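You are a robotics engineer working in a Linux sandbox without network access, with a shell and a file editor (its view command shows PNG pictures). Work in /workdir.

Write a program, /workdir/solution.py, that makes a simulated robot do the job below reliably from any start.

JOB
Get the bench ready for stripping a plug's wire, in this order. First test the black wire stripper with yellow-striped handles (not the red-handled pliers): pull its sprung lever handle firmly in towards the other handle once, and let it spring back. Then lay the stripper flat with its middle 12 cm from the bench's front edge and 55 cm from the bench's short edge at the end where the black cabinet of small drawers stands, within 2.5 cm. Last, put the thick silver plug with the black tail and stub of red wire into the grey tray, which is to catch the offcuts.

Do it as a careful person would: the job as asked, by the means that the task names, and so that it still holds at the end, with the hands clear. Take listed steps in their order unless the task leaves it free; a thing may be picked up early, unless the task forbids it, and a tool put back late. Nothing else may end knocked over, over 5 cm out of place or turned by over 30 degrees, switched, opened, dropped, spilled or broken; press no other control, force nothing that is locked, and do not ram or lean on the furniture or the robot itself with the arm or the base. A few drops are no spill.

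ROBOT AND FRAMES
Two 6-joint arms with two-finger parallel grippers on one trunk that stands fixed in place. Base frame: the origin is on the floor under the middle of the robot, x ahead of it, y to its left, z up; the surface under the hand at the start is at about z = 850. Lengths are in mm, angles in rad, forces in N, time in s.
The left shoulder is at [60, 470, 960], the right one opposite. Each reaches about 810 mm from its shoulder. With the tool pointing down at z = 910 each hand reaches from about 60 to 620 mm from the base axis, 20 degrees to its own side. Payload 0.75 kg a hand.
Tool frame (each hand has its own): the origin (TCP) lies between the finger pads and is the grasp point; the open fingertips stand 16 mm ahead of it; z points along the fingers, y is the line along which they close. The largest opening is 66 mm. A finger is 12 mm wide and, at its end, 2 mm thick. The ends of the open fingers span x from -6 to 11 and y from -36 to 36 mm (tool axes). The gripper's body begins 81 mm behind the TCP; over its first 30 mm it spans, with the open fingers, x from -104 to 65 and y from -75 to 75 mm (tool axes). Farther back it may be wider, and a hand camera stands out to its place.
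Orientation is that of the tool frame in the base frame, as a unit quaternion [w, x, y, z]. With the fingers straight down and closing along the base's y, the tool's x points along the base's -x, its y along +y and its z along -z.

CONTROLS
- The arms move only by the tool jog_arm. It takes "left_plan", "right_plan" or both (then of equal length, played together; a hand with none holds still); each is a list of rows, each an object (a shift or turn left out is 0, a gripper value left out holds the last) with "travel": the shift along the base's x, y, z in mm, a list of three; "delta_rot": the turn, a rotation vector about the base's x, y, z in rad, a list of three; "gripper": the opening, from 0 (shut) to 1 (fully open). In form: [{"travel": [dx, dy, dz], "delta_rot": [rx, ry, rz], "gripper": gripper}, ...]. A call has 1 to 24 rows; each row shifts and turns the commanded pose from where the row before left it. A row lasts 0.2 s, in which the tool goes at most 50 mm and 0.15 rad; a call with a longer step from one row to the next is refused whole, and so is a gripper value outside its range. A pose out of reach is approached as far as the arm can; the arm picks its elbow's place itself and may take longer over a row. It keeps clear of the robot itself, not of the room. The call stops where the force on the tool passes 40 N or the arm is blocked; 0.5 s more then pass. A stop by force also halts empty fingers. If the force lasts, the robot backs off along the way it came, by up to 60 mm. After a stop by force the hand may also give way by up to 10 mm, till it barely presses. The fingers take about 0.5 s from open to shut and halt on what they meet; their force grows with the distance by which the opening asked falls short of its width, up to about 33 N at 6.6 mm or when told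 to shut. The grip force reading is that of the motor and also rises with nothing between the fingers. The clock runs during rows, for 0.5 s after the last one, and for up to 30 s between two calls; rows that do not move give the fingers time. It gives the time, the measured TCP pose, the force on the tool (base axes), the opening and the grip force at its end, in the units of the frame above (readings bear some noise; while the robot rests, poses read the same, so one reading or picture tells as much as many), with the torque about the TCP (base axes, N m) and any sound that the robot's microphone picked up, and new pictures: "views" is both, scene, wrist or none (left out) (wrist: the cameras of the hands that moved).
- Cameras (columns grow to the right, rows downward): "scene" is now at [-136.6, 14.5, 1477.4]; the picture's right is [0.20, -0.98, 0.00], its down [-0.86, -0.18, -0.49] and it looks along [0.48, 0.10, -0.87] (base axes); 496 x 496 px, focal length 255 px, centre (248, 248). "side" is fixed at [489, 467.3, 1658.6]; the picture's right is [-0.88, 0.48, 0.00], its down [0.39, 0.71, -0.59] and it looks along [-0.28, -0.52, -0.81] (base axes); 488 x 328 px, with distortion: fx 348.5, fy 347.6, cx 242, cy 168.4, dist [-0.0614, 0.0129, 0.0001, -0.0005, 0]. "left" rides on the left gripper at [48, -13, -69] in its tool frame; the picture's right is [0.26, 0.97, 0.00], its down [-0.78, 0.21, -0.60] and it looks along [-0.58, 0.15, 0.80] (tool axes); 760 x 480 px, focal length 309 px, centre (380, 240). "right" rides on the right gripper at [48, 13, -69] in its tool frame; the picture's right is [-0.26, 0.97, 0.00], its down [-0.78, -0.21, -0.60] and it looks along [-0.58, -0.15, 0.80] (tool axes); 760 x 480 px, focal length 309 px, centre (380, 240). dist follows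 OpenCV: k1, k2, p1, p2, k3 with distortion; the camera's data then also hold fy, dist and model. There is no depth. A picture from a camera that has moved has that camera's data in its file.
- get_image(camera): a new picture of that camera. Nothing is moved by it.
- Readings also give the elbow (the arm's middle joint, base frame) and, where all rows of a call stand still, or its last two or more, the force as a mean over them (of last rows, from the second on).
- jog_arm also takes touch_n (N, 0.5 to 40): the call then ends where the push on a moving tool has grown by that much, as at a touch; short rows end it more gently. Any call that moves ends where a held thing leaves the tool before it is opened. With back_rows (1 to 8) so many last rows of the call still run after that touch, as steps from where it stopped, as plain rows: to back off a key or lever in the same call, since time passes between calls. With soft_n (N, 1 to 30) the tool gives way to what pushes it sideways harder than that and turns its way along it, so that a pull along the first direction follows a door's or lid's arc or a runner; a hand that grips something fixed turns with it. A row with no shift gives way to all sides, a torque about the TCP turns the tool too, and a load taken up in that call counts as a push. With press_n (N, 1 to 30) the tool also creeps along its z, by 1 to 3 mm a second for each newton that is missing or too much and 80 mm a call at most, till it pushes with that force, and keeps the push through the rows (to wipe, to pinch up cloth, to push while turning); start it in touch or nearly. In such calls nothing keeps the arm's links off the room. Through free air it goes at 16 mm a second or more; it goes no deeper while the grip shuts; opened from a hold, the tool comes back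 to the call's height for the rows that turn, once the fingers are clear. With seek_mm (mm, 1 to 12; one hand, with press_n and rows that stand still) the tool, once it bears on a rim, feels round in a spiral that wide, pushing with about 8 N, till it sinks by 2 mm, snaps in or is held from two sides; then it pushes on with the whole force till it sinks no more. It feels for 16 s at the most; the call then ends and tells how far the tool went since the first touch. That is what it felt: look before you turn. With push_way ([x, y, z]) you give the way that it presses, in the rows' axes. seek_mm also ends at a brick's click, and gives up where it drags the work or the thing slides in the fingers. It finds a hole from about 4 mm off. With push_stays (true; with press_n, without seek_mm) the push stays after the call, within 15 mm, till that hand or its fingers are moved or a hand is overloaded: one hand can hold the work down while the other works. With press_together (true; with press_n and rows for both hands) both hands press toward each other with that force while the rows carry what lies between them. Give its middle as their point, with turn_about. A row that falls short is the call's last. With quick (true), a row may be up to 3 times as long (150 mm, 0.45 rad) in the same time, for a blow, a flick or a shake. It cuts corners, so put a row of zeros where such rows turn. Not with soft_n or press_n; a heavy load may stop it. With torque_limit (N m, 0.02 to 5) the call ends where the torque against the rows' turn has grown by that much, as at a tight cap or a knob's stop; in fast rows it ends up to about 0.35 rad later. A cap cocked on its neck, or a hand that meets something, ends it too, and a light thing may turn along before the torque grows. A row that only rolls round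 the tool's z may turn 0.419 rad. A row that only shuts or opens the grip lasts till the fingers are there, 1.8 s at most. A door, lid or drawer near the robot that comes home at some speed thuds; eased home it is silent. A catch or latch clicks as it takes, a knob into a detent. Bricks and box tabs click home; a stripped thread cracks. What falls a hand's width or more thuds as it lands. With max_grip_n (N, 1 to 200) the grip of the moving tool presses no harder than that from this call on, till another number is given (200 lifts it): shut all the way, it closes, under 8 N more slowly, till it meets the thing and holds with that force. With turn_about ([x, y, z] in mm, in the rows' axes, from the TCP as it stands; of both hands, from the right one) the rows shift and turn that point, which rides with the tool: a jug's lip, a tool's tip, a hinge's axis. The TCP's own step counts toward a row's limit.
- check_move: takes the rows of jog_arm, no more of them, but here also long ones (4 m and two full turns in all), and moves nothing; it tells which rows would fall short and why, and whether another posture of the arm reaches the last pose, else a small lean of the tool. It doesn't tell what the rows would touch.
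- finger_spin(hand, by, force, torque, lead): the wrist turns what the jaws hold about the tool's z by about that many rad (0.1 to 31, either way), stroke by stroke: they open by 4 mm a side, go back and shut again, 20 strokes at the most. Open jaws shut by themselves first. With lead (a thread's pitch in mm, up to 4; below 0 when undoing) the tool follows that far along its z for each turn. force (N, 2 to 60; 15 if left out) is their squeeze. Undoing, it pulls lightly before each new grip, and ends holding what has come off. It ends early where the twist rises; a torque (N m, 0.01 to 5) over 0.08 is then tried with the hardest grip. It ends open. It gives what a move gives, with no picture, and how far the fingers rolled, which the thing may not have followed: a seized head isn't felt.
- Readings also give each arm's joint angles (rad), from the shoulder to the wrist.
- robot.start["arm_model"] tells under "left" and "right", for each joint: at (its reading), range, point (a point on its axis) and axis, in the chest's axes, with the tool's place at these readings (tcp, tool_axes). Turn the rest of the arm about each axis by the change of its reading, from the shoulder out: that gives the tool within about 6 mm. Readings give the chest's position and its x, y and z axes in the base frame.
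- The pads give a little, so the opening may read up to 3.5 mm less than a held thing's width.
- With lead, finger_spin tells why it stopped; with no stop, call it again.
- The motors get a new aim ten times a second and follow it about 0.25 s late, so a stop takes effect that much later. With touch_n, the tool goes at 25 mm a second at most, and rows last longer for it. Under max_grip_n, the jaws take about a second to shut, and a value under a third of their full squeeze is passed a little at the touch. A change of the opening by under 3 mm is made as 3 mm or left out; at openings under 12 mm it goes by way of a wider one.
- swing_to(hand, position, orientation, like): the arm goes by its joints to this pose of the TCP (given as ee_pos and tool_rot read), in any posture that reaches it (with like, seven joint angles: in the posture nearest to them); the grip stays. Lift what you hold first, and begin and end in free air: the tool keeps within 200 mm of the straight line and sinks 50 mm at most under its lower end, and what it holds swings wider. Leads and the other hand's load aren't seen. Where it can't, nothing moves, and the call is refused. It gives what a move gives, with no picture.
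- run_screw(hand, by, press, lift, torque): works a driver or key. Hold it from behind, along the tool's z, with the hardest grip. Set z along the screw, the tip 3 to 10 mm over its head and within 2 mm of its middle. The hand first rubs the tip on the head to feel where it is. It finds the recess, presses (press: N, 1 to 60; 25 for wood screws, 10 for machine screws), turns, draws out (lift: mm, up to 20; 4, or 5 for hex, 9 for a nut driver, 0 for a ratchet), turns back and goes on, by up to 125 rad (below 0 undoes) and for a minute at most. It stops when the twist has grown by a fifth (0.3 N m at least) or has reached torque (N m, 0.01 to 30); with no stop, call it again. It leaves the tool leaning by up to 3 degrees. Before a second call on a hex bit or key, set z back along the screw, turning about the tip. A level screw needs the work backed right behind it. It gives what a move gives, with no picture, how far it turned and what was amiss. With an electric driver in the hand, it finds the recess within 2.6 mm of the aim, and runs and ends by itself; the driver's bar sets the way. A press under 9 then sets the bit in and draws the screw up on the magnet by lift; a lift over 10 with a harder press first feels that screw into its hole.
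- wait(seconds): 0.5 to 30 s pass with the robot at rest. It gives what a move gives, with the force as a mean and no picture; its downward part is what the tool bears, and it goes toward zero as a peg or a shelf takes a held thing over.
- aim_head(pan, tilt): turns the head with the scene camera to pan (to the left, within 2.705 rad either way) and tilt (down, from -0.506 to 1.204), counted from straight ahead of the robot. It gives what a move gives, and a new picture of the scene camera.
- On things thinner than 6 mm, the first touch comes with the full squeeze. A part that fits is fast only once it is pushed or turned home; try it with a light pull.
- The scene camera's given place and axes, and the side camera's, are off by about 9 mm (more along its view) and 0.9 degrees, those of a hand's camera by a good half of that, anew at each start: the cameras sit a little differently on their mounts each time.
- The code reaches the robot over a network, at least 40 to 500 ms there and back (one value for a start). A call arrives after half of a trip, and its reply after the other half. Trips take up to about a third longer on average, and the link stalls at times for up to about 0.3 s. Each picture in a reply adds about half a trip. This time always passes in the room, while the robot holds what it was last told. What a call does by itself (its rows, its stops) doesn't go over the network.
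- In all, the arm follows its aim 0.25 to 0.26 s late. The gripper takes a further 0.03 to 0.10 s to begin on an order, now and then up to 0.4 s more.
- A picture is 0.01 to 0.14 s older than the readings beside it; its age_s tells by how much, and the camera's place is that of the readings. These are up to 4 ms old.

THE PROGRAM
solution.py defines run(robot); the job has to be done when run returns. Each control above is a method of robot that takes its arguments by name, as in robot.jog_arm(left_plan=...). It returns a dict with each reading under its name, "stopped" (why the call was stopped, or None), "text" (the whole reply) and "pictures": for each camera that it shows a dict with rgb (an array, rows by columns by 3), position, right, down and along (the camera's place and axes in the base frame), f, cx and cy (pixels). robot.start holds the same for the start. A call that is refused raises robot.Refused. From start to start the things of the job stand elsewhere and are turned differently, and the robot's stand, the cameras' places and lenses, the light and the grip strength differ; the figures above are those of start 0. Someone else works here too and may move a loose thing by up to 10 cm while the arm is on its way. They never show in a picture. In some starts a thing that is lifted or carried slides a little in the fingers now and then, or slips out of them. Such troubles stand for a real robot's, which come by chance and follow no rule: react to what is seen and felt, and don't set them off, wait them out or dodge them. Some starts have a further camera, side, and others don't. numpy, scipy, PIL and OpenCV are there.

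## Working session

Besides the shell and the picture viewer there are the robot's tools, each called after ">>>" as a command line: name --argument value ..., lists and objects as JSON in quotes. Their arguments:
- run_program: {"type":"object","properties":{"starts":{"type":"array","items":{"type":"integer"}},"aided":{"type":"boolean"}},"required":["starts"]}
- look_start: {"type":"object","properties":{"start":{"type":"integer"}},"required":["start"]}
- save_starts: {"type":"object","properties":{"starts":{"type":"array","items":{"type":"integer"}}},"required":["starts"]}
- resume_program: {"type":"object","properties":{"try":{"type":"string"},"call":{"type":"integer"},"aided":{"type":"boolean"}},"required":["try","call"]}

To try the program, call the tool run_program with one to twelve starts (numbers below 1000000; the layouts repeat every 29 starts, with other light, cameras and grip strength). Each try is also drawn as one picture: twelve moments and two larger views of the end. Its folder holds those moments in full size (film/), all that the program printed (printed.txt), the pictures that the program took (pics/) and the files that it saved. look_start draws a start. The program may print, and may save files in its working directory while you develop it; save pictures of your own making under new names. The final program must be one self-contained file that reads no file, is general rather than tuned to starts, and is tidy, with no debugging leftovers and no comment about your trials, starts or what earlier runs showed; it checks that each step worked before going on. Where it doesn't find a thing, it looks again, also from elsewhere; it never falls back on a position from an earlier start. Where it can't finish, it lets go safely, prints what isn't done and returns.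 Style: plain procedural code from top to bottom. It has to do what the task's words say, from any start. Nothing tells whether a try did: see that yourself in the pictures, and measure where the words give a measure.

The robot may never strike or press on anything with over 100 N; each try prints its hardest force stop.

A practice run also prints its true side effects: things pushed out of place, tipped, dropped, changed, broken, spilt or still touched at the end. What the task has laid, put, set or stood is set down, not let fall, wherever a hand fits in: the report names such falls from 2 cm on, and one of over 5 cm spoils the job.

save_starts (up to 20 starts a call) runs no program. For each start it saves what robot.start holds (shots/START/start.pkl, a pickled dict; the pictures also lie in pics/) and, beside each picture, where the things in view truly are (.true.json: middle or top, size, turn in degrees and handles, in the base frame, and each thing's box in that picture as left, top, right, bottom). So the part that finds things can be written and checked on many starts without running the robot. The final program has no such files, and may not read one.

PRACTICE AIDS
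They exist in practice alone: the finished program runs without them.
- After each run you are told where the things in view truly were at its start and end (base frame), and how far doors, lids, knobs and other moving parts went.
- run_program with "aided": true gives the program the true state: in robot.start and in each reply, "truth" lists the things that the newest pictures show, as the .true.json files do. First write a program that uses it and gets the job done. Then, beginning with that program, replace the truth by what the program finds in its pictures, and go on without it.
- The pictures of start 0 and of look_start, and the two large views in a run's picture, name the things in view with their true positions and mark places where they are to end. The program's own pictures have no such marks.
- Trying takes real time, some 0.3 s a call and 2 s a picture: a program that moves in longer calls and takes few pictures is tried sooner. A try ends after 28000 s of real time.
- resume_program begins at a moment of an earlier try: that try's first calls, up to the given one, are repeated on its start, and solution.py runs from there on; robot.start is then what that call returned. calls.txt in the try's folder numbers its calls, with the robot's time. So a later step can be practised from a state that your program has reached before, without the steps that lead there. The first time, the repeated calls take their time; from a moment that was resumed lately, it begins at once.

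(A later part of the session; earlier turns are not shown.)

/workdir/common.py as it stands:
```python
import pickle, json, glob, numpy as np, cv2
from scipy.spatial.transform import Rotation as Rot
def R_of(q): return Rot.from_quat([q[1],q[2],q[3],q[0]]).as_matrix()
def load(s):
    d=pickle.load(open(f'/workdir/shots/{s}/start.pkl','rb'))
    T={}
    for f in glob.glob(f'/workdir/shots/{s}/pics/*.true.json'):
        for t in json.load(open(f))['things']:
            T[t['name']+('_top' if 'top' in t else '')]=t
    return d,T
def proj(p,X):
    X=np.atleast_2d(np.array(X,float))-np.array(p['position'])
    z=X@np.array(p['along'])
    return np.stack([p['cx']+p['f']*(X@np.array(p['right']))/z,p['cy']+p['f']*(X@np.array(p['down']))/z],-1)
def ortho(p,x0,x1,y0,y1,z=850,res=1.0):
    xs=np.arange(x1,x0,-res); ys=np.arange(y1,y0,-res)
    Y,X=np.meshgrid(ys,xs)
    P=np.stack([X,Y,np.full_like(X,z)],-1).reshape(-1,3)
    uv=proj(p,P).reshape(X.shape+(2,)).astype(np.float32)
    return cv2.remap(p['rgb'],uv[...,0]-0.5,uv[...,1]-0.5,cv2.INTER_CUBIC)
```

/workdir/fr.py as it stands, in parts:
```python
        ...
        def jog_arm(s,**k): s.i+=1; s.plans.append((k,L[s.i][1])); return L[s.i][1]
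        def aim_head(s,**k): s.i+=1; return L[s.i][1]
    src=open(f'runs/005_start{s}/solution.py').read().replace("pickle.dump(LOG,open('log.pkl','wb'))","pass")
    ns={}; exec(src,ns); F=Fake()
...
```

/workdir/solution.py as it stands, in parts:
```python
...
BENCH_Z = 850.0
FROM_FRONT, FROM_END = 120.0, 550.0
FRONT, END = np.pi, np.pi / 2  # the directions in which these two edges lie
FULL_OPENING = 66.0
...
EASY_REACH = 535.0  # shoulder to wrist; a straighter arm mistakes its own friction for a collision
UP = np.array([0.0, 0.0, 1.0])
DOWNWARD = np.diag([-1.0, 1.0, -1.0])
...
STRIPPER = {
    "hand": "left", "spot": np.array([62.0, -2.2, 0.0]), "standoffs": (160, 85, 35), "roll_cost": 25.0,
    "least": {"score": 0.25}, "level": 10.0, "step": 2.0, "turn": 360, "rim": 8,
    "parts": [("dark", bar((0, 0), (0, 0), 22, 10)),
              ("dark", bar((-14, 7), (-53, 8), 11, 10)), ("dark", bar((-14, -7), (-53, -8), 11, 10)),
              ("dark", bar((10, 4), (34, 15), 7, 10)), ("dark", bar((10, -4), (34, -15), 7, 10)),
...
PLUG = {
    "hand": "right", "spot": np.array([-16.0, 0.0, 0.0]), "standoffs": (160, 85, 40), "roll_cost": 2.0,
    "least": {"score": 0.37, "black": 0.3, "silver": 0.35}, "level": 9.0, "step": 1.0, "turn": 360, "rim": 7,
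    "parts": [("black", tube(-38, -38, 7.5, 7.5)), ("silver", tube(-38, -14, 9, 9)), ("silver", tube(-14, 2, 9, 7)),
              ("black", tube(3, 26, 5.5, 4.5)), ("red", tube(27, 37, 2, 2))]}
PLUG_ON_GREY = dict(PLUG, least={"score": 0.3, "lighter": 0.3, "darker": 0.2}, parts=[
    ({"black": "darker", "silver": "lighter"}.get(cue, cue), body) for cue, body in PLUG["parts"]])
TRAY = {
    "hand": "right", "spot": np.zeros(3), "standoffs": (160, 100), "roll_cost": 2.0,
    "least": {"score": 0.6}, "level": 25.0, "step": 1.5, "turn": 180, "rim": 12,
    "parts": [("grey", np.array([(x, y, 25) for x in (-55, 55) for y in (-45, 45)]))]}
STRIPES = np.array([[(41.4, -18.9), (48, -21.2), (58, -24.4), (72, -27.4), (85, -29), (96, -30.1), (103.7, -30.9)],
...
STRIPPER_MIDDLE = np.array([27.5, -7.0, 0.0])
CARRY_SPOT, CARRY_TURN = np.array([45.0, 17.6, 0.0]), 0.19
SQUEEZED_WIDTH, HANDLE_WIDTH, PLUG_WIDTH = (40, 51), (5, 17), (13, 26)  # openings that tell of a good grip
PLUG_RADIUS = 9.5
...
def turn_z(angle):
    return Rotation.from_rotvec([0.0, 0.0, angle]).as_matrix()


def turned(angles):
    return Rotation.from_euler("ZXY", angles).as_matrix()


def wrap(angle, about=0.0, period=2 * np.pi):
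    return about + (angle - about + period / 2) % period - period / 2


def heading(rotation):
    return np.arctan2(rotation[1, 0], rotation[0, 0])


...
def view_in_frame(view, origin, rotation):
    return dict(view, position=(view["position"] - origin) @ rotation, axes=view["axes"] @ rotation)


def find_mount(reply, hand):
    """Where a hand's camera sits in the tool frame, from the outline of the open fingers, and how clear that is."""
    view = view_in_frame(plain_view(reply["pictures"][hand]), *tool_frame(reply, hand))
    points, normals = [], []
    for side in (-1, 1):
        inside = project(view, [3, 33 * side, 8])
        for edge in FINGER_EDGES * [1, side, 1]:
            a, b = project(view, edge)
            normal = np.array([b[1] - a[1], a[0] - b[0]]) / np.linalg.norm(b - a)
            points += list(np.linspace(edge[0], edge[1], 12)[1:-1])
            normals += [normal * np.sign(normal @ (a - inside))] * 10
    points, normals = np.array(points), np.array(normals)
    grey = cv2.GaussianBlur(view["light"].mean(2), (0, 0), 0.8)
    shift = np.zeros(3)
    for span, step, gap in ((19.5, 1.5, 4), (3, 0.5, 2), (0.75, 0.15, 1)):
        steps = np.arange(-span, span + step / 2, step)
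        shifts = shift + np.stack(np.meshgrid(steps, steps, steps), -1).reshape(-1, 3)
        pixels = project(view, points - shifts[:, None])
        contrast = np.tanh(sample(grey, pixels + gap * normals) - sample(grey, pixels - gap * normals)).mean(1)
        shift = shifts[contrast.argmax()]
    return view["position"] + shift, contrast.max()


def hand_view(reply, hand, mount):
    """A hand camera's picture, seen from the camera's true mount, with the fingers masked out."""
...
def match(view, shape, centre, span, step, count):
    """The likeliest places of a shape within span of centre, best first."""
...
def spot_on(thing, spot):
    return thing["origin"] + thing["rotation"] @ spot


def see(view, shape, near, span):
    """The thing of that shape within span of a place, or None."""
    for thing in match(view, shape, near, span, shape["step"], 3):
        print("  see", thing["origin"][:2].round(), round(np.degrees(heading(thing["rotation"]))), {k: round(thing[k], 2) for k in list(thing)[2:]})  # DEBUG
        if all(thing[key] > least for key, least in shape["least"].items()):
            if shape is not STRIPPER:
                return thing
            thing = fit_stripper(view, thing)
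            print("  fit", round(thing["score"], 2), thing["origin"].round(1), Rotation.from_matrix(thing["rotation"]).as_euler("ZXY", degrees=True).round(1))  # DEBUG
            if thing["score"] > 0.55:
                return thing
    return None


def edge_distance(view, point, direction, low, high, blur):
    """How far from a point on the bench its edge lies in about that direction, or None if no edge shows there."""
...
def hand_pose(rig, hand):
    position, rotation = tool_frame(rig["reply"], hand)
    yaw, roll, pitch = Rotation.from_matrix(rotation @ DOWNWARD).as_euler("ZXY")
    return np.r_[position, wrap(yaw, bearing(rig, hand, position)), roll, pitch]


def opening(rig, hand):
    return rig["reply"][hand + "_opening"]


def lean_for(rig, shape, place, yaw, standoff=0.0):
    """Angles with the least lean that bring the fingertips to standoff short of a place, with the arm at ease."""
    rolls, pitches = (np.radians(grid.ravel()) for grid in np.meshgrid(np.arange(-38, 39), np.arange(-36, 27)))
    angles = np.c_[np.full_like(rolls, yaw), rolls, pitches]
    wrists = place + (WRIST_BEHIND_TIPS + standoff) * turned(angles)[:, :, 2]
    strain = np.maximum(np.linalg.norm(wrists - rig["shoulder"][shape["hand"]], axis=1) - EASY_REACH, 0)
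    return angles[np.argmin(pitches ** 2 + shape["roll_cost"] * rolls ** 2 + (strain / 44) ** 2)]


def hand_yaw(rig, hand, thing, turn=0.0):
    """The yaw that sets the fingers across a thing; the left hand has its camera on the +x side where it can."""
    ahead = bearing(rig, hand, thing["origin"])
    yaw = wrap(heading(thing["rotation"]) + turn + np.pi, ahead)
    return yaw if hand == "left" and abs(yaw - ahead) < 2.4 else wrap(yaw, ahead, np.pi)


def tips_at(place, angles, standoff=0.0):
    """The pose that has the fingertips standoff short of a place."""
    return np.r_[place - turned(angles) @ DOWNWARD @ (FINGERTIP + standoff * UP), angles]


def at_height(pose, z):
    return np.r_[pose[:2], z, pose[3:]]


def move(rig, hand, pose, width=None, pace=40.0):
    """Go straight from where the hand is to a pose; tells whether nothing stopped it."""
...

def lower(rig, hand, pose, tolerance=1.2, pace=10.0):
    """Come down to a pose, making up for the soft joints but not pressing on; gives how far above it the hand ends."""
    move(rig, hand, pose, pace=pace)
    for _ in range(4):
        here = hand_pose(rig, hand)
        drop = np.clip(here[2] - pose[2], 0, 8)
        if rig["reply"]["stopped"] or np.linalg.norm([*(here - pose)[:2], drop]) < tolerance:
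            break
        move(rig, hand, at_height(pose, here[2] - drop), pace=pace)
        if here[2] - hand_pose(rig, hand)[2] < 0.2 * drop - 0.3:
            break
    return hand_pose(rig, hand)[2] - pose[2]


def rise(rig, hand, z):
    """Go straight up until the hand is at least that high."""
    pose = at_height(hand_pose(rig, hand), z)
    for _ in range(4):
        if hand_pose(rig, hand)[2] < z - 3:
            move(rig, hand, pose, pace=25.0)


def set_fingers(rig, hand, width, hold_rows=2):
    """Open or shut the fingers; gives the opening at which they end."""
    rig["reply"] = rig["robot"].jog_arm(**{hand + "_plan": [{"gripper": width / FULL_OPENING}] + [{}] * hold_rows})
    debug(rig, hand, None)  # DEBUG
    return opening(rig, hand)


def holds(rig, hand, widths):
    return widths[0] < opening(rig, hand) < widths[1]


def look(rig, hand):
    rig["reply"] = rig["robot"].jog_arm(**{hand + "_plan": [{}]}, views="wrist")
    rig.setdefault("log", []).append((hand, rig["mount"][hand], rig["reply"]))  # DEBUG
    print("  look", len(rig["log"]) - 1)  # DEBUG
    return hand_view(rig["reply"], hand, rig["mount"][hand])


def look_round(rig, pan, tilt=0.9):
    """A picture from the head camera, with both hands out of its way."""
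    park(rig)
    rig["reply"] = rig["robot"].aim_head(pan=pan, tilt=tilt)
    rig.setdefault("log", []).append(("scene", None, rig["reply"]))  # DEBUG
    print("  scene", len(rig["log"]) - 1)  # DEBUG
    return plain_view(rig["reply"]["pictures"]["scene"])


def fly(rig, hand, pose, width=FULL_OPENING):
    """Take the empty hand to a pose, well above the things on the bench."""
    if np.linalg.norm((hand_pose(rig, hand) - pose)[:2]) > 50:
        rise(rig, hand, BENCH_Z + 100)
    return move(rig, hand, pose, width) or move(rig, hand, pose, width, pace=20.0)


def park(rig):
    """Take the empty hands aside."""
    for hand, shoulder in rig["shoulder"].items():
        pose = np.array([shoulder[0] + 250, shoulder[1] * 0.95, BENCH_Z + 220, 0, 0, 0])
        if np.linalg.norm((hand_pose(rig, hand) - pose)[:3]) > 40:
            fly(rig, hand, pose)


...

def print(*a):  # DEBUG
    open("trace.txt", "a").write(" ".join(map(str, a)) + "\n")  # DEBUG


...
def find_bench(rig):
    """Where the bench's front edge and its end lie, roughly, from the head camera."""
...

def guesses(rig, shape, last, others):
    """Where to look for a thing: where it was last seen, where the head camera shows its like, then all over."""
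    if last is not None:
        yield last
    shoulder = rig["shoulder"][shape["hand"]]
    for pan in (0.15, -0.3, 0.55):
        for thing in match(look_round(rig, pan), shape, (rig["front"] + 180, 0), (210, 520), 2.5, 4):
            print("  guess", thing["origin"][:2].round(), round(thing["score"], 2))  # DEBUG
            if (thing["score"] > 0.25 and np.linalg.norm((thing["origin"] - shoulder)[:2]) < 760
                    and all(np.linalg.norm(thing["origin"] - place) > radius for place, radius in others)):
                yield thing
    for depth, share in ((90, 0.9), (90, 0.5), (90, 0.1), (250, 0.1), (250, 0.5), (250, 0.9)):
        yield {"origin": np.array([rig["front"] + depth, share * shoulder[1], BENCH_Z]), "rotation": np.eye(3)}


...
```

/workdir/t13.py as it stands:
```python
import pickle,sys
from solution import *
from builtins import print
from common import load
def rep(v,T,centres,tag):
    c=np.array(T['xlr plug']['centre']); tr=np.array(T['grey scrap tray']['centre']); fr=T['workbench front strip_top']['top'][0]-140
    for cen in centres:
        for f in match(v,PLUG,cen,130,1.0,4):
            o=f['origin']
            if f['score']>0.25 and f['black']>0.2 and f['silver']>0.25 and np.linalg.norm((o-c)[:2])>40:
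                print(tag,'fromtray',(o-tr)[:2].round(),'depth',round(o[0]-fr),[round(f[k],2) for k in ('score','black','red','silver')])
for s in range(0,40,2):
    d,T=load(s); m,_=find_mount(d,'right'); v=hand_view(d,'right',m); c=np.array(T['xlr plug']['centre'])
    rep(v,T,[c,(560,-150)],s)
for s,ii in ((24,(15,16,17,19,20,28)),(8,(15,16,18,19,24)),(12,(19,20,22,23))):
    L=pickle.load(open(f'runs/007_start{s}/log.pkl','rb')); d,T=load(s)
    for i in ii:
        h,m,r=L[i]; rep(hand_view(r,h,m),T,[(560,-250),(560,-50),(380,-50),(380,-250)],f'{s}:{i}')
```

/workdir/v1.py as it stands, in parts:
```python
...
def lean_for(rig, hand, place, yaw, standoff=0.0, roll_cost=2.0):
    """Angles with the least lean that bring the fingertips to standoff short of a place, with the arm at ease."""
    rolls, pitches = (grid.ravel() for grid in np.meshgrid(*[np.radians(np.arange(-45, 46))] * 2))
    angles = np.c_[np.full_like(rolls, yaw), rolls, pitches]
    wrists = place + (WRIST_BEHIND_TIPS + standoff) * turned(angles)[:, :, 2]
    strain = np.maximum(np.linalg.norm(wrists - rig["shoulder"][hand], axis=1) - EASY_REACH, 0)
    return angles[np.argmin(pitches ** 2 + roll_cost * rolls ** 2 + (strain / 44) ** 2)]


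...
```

View /workdir/o.png

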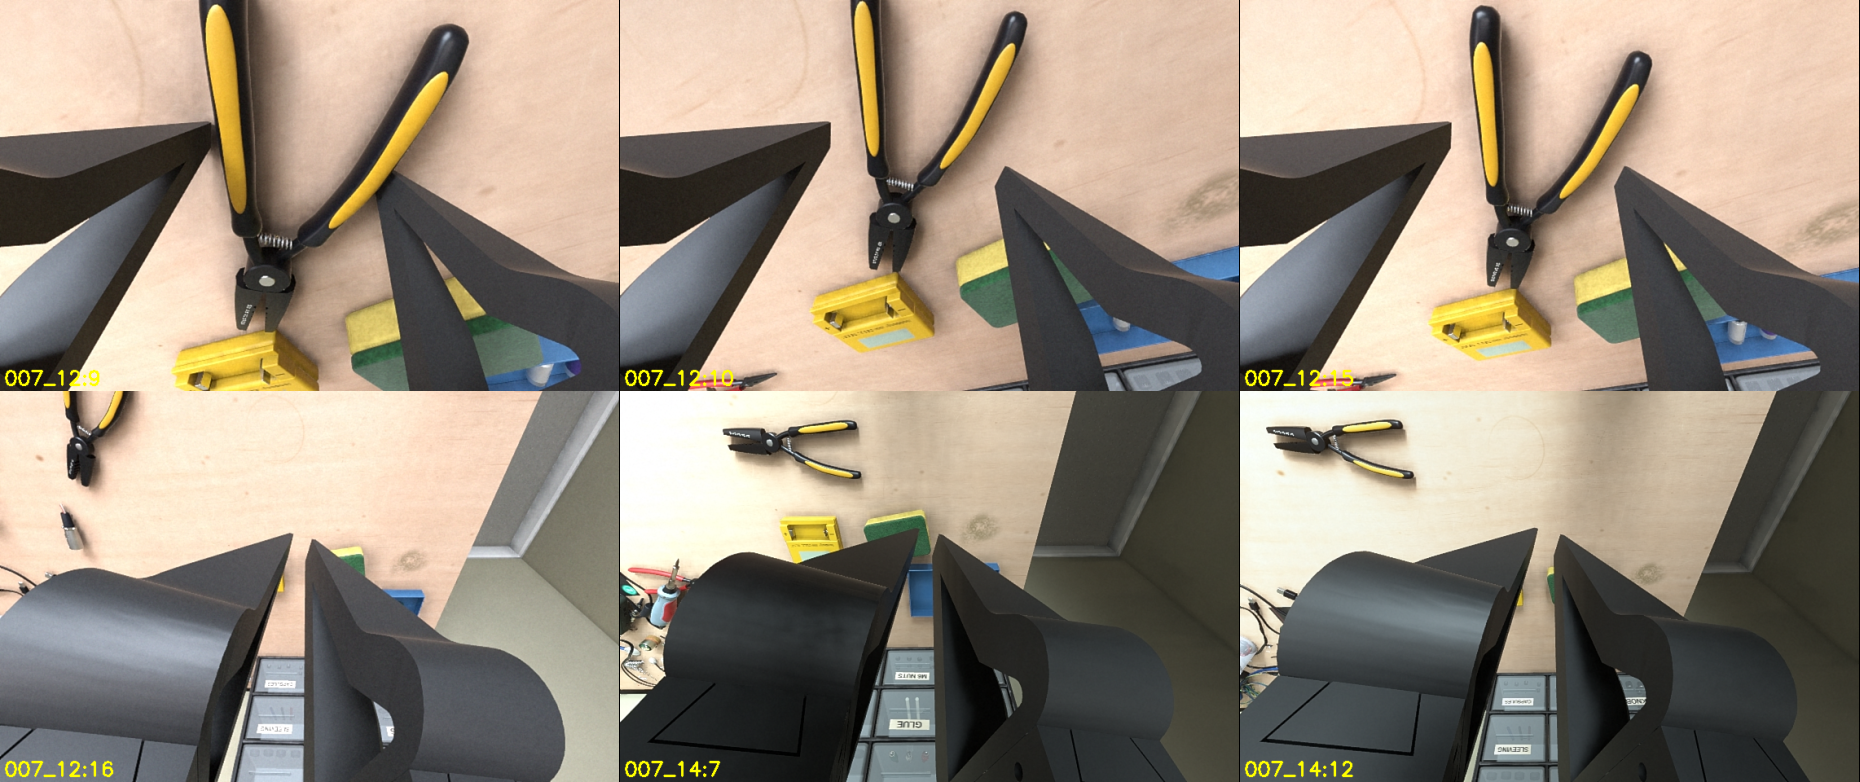

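```bash
cd /workdir && python - <<'E'
s=open('solution.py').read()
s=s.replace(' "roll_cost": 25.0,','').replace(' "roll_cost": 2.0,','')
s=s.replace('''UP = np.array([0.0, 0.0, 1.0])''','''ROLL_COST = {"left": 25.0, "right": 2.0}  # the flat stripper needs level fingertips, the round plug doesn't
UP = np.array([0.0, 0.0, 1.0])''')
s=s.replace('''def lean_for(rig, shape, place, yaw, standoff=0.0):''','''def lean_for(rig, hand, place, yaw, standoff=0.0):''')
s=s.replace('''rig["shoulder"][shape["hand"]], axis=1)''','''rig["shoulder"][hand], axis=1)''').replace('shape["roll_cost"]','ROLL_COST[hand]')

# mount
s=s.replace('''    """Where a hand's camera sits in the tool frame, from the outline of the open fingers, and how clear that is."""''','''    """How clearly the outline of the open fingers shows, and where it puts the hand's camera in the tool frame."""''')
s=s.replace('''    return view["position"] + shift, contrast.max()''','''    return contrast.max(), tuple(view["position"] + shift)''')

old=s[s.index("def lower"):s.index("def rise")]
new='''def lower(rig, hand, pose):
    """Come down to a pose in short steps that make up for the soft joints; gives how far above it the hand ends."""
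    stalled = 0.0
    for _ in range(14):
        z = hand_pose(rig, hand)[2]
        left = z - pose[2]
        drop = min(left, max(9.0, left - 25))
        if left < 1.2 or stalled > (4 if left < 7 else 25) or not move(rig, hand, at_height(pose, z - drop), pace=12.0):
            break
        stalled = stalled + drop if z - hand_pose(rig, hand)[2] < 0.3 * drop else 0.0
    return hand_pose(rig, hand)[2] - pose[2]


'''
s=s.replace(old,new)

old=s[s.index("def look(rig"):s.index("def look_round")]
new='''def look(rig, hand):
    rig["reply"] = rig["robot"].jog_arm(**{hand + "_plan": [{}]}, views="wrist")
    if opening(rig, hand) > FULL_OPENING - 1:
        rig["mount"][hand] = max(rig["mount"][hand], find_mount(rig["reply"], hand))
    rig.setdefault("log", []).append((hand, np.array(rig["mount"][hand][1]), rig["reply"]))  # DEBUG
    print("  look", len(rig["log"]) - 1)  # DEBUG
    return hand_view(rig["reply"], hand, rig["mount"][hand][1])


'''
s=s.replace(old,new)

old=s[s.index("def park"):s.index("def print(")]
new='''def hover(rig, hand, place, yaw, standoff, width=FULL_OPENING):
    """Take a picture with the fingers pointing at a place from standoff away."""
    fly(rig, hand, tips_at(place, lean_for(rig, hand, place, yaw, standoff), standoff), width)
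    return look(rig, hand)


def park(rig):
    """Take the empty hands aside."""
    for hand, shoulder in rig["shoulder"].items():
        pose = np.array([shoulder[0] + 250, shoulder[1] * 0.95, BENCH_Z + 220, 0, 0, 0])
        if np.linalg.norm((hand_pose(rig, hand) - pose)[:3]) > 40:
            fly(rig, hand, pose)


def carry(rig, hand, pose, widths):
    """Take what the hand holds to a pose in short legs, which keep it low; tells whether it got there, still held."""
    start = hand_pose(rig, hand)
    legs = int(max(np.linalg.norm((pose - start)[:2]) / 55, abs(pose[3] - start[3]) / 0.6)) + 1
    for leg in np.linspace(start, pose, legs + 1)[1:]:
        if not holds(rig, hand, widths):
            return False
        move(rig, hand, at_height(leg, pose[2]), pace=20.0)
    return holds(rig, hand, widths) and np.linalg.norm((hand_pose(rig, hand) - pose)[:2]) < 25


def set_down(rig, hand, pose):
    """Lower what the hand holds to a pose, let go of it and draw back; fingers that have lost it only draw back."""
    if opening(rig, hand) > 4:
        lower(rig, hand, pose)
    if opening(rig, hand) > 4:
        set_fingers(rig, hand, min(opening(rig, hand) + 14, FULL_OPENING))
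    rise(rig, hand, pose[2] + 50)


'''
s=s.replace(old,new)

old=s[s.index("def guesses"):]
new='''def guesses(rig, shape, last):
    """Where to look for a thing: where it was last seen, where the head camera shows its like, then all over."""
    if last is not None:
        yield last
    shoulder = rig["shoulder"][shape["hand"]]
    for pan in (0.15, -0.3, 0.55):
        for thing in match(look_round(rig, pan), shape, (rig["front"] + 200, 0), (190, 520), 2.5, 3):
            print("  guess", thing["origin"][:2].round(), round(thing["score"], 2))  # DEBUG
            if thing["score"] > shape["least"]["score"] / 2 and np.linalg.norm(thing["origin"] - shoulder) < 790:
                yield thing
    for depth, share in ((90, 0.9), (90, 0.5), (90, 0.1), (250, 0.1), (250, 0.5), (250, 0.9)):
        yield {"origin": np.array([rig["front"] + depth, share * shoulder[1], BENCH_Z]), "rotation": np.eye(3)}


def close_in(rig, shape, thing):
    """Come down over a thing in stages, following it in the pictures; gives it as last seen, or None."""
    hand, stage = shape["hand"], 0
    for _ in range(len(shape["standoffs"]) + 6):
        standoff, place, yaw = shape["standoffs"][stage], spot_on(thing, shape["spot"]), hand_yaw(rig, hand, thing)
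        view = hover(rig, hand, place - 0.2 * standoff * turn_z(yaw)[:, 0], yaw, standoff)
        seen = see(view, shape, thing["origin"], 40 if stage else 130)
        if seen is None:
            if stage == 0:
                return None
            stage = 0
            continue
        moved = np.linalg.norm(spot_on(seen, shape["spot"]) - place) > 6 + 0.15 * standoff
        twisted = abs(wrap(heading(seen["rotation"]) - heading(thing["rotation"]), 0, np.pi)) > 0.1 + 0.002 * standoff
        thing = seen
        if not (moved or twisted):
            stage += 1
        if stage == len(shape["standoffs"]):
            return thing
    return None


def find(rig, shape, last=None):
    """Bring a thing's hand close over it; gives the thing as seen from there, or None if it shows nowhere."""
    for guess in guesses(rig, shape, last):
        thing = close_in(rig, shape, guess)
        if thing is not None:
            return thing
    return None


# ---------------------------------------------------------------- the stripper

def level_of(stripper):
    """How the bench's top is tilted in the readings of the moment, as the stripper lying on it shows."""
    return stripper["rotation"] @ turn_z(-heading(stripper["rotation"]))


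def land_on_stripper(rig, stripper, spot, angles):
    """Lower the left fingertips to the bench at a spot on the stripper; tells whether they got there."""
    yaw, roll, pitch = Rotation.from_matrix(level_of(stripper) @ turned(angles)).as_euler("ZXY")
    clearance = 1.5 + np.abs(np.sin(angles[1:])) @ [opening(rig, "left") / 2, 5]
    pose = tips_at(spot_on(stripper, spot + clearance * UP), [wrap(yaw, angles[0]), roll, pitch])
    return lower(rig, "left", pose) < 5


def test_stripper(rig):
    """Squeeze the handles together once and see the lever spring back."""
    for _ in range(5):
        stripper = rig["stripper"] = find(rig, STRIPPER, rig["stripper"])
        if stripper is None:
            return False
        place = spot_on(stripper, STRIPPER["spot"])
        angles = lean_for(rig, "left", place, hand_yaw(rig, "left", stripper))
        squeezed = False
        if land_on_stripper(rig, stripper, STRIPPER["spot"], angles):
            between = see(look(rig, "left"), STRIPPER, stripper["origin"], 20)
            if between is not None and np.linalg.norm(spot_on(between, STRIPPER["spot"]) - place) < 9:
                set_fingers(rig, "left", 0, 6)
                squeezed = holds(rig, "left", SQUEEZED_WIDTH)
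                set_fingers(rig, "left", FULL_OPENING, 3)
        rise(rig, "left", BENCH_Z + 70)
        if squeezed:
            # The stripper's outline fits only while its handles stand apart.
            rig["stripper"] = see(look(rig, "left"), STRIPPER, stripper["origin"], 30) or find(rig, STRIPPER, stripper)
            return rig["stripper"] is not None
    return False


def way_to_goal(rig):
    """The shift that the stripper still needs, or None; each edge is measured in one picture with the stripper."""
    middle = spot_on(rig["stripper"], STRIPPER_MIDDLE)
    to_end, to_front = rig["end"] - middle[1], middle[0] - rig["front"]
    gaps = {}
    for direction, rough, offset, yaw, standoff, width in (
            (END, to_end, [-50, to_end / 2, 0], -0.3, 285, 8),
            (FRONT, to_front, [-0.15 * to_front, 30, 0], -np.pi / 2, 200, FULL_OPENING)):
        view = hover(rig, "left", middle + offset, yaw, standoff, width)
        seen = see(view, STRIPPER, rig["stripper"]["origin"], 70)
        if seen is None:
            return None
        view = view_in_frame(view, spot_on(seen, STRIPPER_MIDDLE), level_of(seen))
        gaps[direction] = edge_distance(view, np.zeros(3), direction, rough - 80, rough + 80, 3)
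        if gaps[direction] is None:
            return None
    rig["stripper"] = seen
    return np.array([FROM_FRONT - gaps[FRONT], gaps[END] - FROM_END, 0.0])


def shift_stripper(rig, shift):
    """Carry the stripper by one handle, which doesn't work the lever, and lay it along the front edge."""
    stripper = rig["stripper"]
    place, middle = spot_on(stripper, CARRY_SPOT), spot_on(stripper, STRIPPER_MIDDLE)
    yaw = hand_yaw(rig, "left", stripper, CARRY_TURN)
    turn = CARRY_TURN - np.pi / 2 - yaw
    angles = lean_for(rig, "left", place, yaw)
    there = lean_for(rig, "left", middle + shift + turn_z(turn) @ (place - middle), yaw + turn)
    angles[2] = min(angles[2], there[2]) if angles[2] <= 0 else angles[2]
    set_fingers(rig, "left", 28, 1)
    if not land_on_stripper(rig, stripper, CARRY_SPOT, angles):
        rise(rig, "left", BENCH_Z + 70)
        return
    set_fingers(rig, "left", 0, 3)
    start = hand_pose(rig, "left")
    goal = np.r_[middle + shift + turn_z(turn) @ (start[:3] - middle), start[3:] + [turn, 0, 0]]
    if holds(rig, "left", HANDLE_WIDTH):
        rise(rig, "left", start[2] + 20)
    if not carry(rig, "left", at_height(goal, start[2] + 22), HANDLE_WIDTH):
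        goal = at_height(hand_pose(rig, "left"), start[2])
    set_down(rig, "left", goal)
    rig["stripper"] = taken_along(stripper, start, goal)


def lay_stripper(rig, tolerance=10.0):
    """Measure where the stripper lies, and shift it until that is its place."""
    for attempt in range(9):
        shift = way_to_goal(rig)
        print("shift", shift)  # DEBUG
        if shift is not None and np.abs(shift).max() < max(tolerance, min(9 + attempt, 16)):
            return True
        measured = rig["stripper"]
        rig["stripper"] = find(rig, STRIPPER, measured)
        if rig["stripper"] is None:
            return False
        if shift is not None and np.linalg.norm(rig["stripper"]["origin"] - measured["origin"]) < 35:
            shift_stripper(rig, shift)
    return False


# ---------------------------------------------------------------- the plug

def grip_plug(rig, plug):
    """Shut the right fingers on the plug's barrel; tells whether they hold it."""
    place = spot_on(plug, PLUG["spot"]) + PLUG_RADIUS * UP
    angles = lean_for(rig, "right", place, hand_yaw(rig, "right", plug))
    room = PLUG_RADIUS - 1.5 - np.abs(np.sin(angles[1:])) @ [PLUG_RADIUS + 2, 5]
    set_fingers(rig, "right", 40, 1)
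    if lower(rig, "right", tips_at(place, angles, -room / np.prod(np.cos(angles[1:])))) > 9:
        return False
    set_fingers(rig, "right", 0, 3)
    if not holds(rig, "right", PLUG_WIDTH):
        set_fingers(rig, "right", 40)
    return holds(rig, "right", PLUG_WIDTH)


def shift_plug(rig, plug, tray):
    """Carry the gripped plug just over the tray's rim and lay it along the tray; gives it as it was left."""
    start = hand_pose(rig, "right")
    held = (plug["origin"] + PLUG_RADIUS * UP - start[:3]) @ turned(start[3:])
    angles = np.array([hand_yaw(rig, "right", tray), 0, start[5]])
    lookout = tips_at(tray["origin"] - 32 * turn_z(angles[0])[:, 0], angles)
    floor = BENCH_Z + PLUG_RADIUS + 2.5 - (turned(angles) @ held)[2]
    rise(rig, "right", start[2] + 36)
    goal = start
    if carry(rig, "right", at_height(lookout, floor + 35), PLUG_WIDTH):
        tray = see(look(rig, "right"), dict(TRAY, least={"score": 0.35}), tray["origin"], 20)
        if tray is not None:
            angles[0] = wrap(heading(tray["rotation"]), angles[0], np.pi)
            goal = at_height(np.r_[tray["origin"] - turned(angles) @ held, angles], floor)
    if not carry(rig, "right", at_height(goal, floor + 35), PLUG_WIDTH):
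        goal = at_height(hand_pose(rig, "right"), floor)
    set_down(rig, "right", goal)
    return taken_along(plug, start, goal)


def put_plug(rig):
    """Put the plug into the tray and see that all of it lies within."""
    tray = plug = None
    for _ in range(7):
        tray = find(rig, TRAY, tray)
        if tray is None:
            return False
        inside = plug and see(look(rig, "right"), PLUG_ON_GREY, tray["origin"], 50)
        if inside:
            ends = [(spot_on(inside, [x, 0, 0]) - tray["origin"]) @ tray["rotation"] for x in (-38, 36)]
            print("ends", np.round(ends))  # DEBUG
            if np.all(np.abs(ends)[:, :2] < TRAY_HALF):
                return True
        plug = inside and close_in(rig, PLUG_ON_GREY, inside) or find(rig, PLUG, plug)
        if plug is None:
            return False
        if grip_plug(rig, plug):
            plug = shift_plug(rig, plug, tray)
    return False


# ---------------------------------------------------------------- the job

def run(robot):
    np.set_printoptions(suppress=True)  # DEBUG
    start, hands = robot.start, ("left", "right")
    rig = {"robot": robot, "reply": start, "stripper": None,
           "mount": {hand: find_mount(start, hand) for hand in hands},
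           "shoulder": {hand: np.add(start["chest position"], start["arm_model"][hand]["point"][1]) for hand in hands}}
    try:  # DEBUG
        print(find_bench(rig) and test_stripper(rig) and lay_stripper(rig) and put_plug(rig))
        park(rig)
    finally:  # DEBUG
        import pickle; pickle.dump(rig["log"], open("log.pkl", "wb"))  # DEBUG
'''
s=s.replace(old,new)
s=s.replace('''def see(view''','''def taken_along(thing, start, end):
    """A thing as it lies after the hand has carried it from one pose to another."""
    turn = turn_z(end[3] - start[3])
    return {"origin": np.r_[end[:2], start[2]] + turn @ (thing["origin"] - start[:3]), "rotation": turn @ thing["rotation"]}


def see(view''')
s=s.replace('''TRAY = {''','''TRAY_HALF = np.array([55.0, 45.0])
TRAY = {''').replace('''np.array([(x, y, 25) for x in (-55, 55) for y in (-45, 45)])''','''np.array([(*TRAY_HALF * (x, y), 25) for x in (-1, 1) for y in (-1, 1)])''')
open('solution.py','w').write(s)
E
python -c "import solution"; sed -i 's/m,_=find_mount(d,.right.)/_,m=find_mount(d,"right")/' t12.py t13.py
cat > sm.py <<'E'
import sys,glob,re
for d in sorted(glob.glob(f'runs/{sys.argv[1]}*'),key=lambda d:int(d.split('start')[1])):
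    t=open(d+'/trace.txt').read().splitlines()
    print('==',d,t[-1][:60] if not t[-1].startswith(('r t','l t')) else [l for l in t if l in('True','False')])
    print('  shifts',[re.sub(r'\.\d*','',l[6:]) for l in t if l.startswith('shift')],'ends',[l for l in t if l.startswith('ends')],'scenes',sum(l.startswith('  scene') for l in t),'looks',sum(l.startswith('  look') for l in t))
    M=[(l,re.search(r'\[\s*(\S+)\s+(\S+)\s+(\S+)\s*\].* w(\d+) F(\d+) Fz(\S+) o(\S+) g(\S+) ?(.*)',l)) for l in t if l.startswith(('r t','l t'))]
    for h in 'lr':
        m=[x for l,x in M if l[0]==h and x]
        held=[float(re.search(r'\[\s*\S+\s+\S+\s+([\d.]+)',l).group(1)) for l,x in M if l[0]==h and x and 5<float(x.group(7))<26 and float(x.group(8))>10]
        print('  ',h,'wmax',max(int(x.group(4)) for x in m),'Fmax',max(int(x.group(5)) for x in m),'held z',[round(z-held[0]) for z in held] if held else None, 'sq',[x.group(7)+'/'+x.group(8) for x in m if 30<float(x.group(7))<60 and float(x.group(8))>10])
    for l,x in M:
        if x and x.group(9).strip() and 'heardclick, thud' not in x.group(9): print('    !',l[:220])
    F=[float(l.split()[1]) for l in t if l.startswith('  fit')]; print('   fits',sorted(F)[:4])
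E
```

```text
(no output)
```

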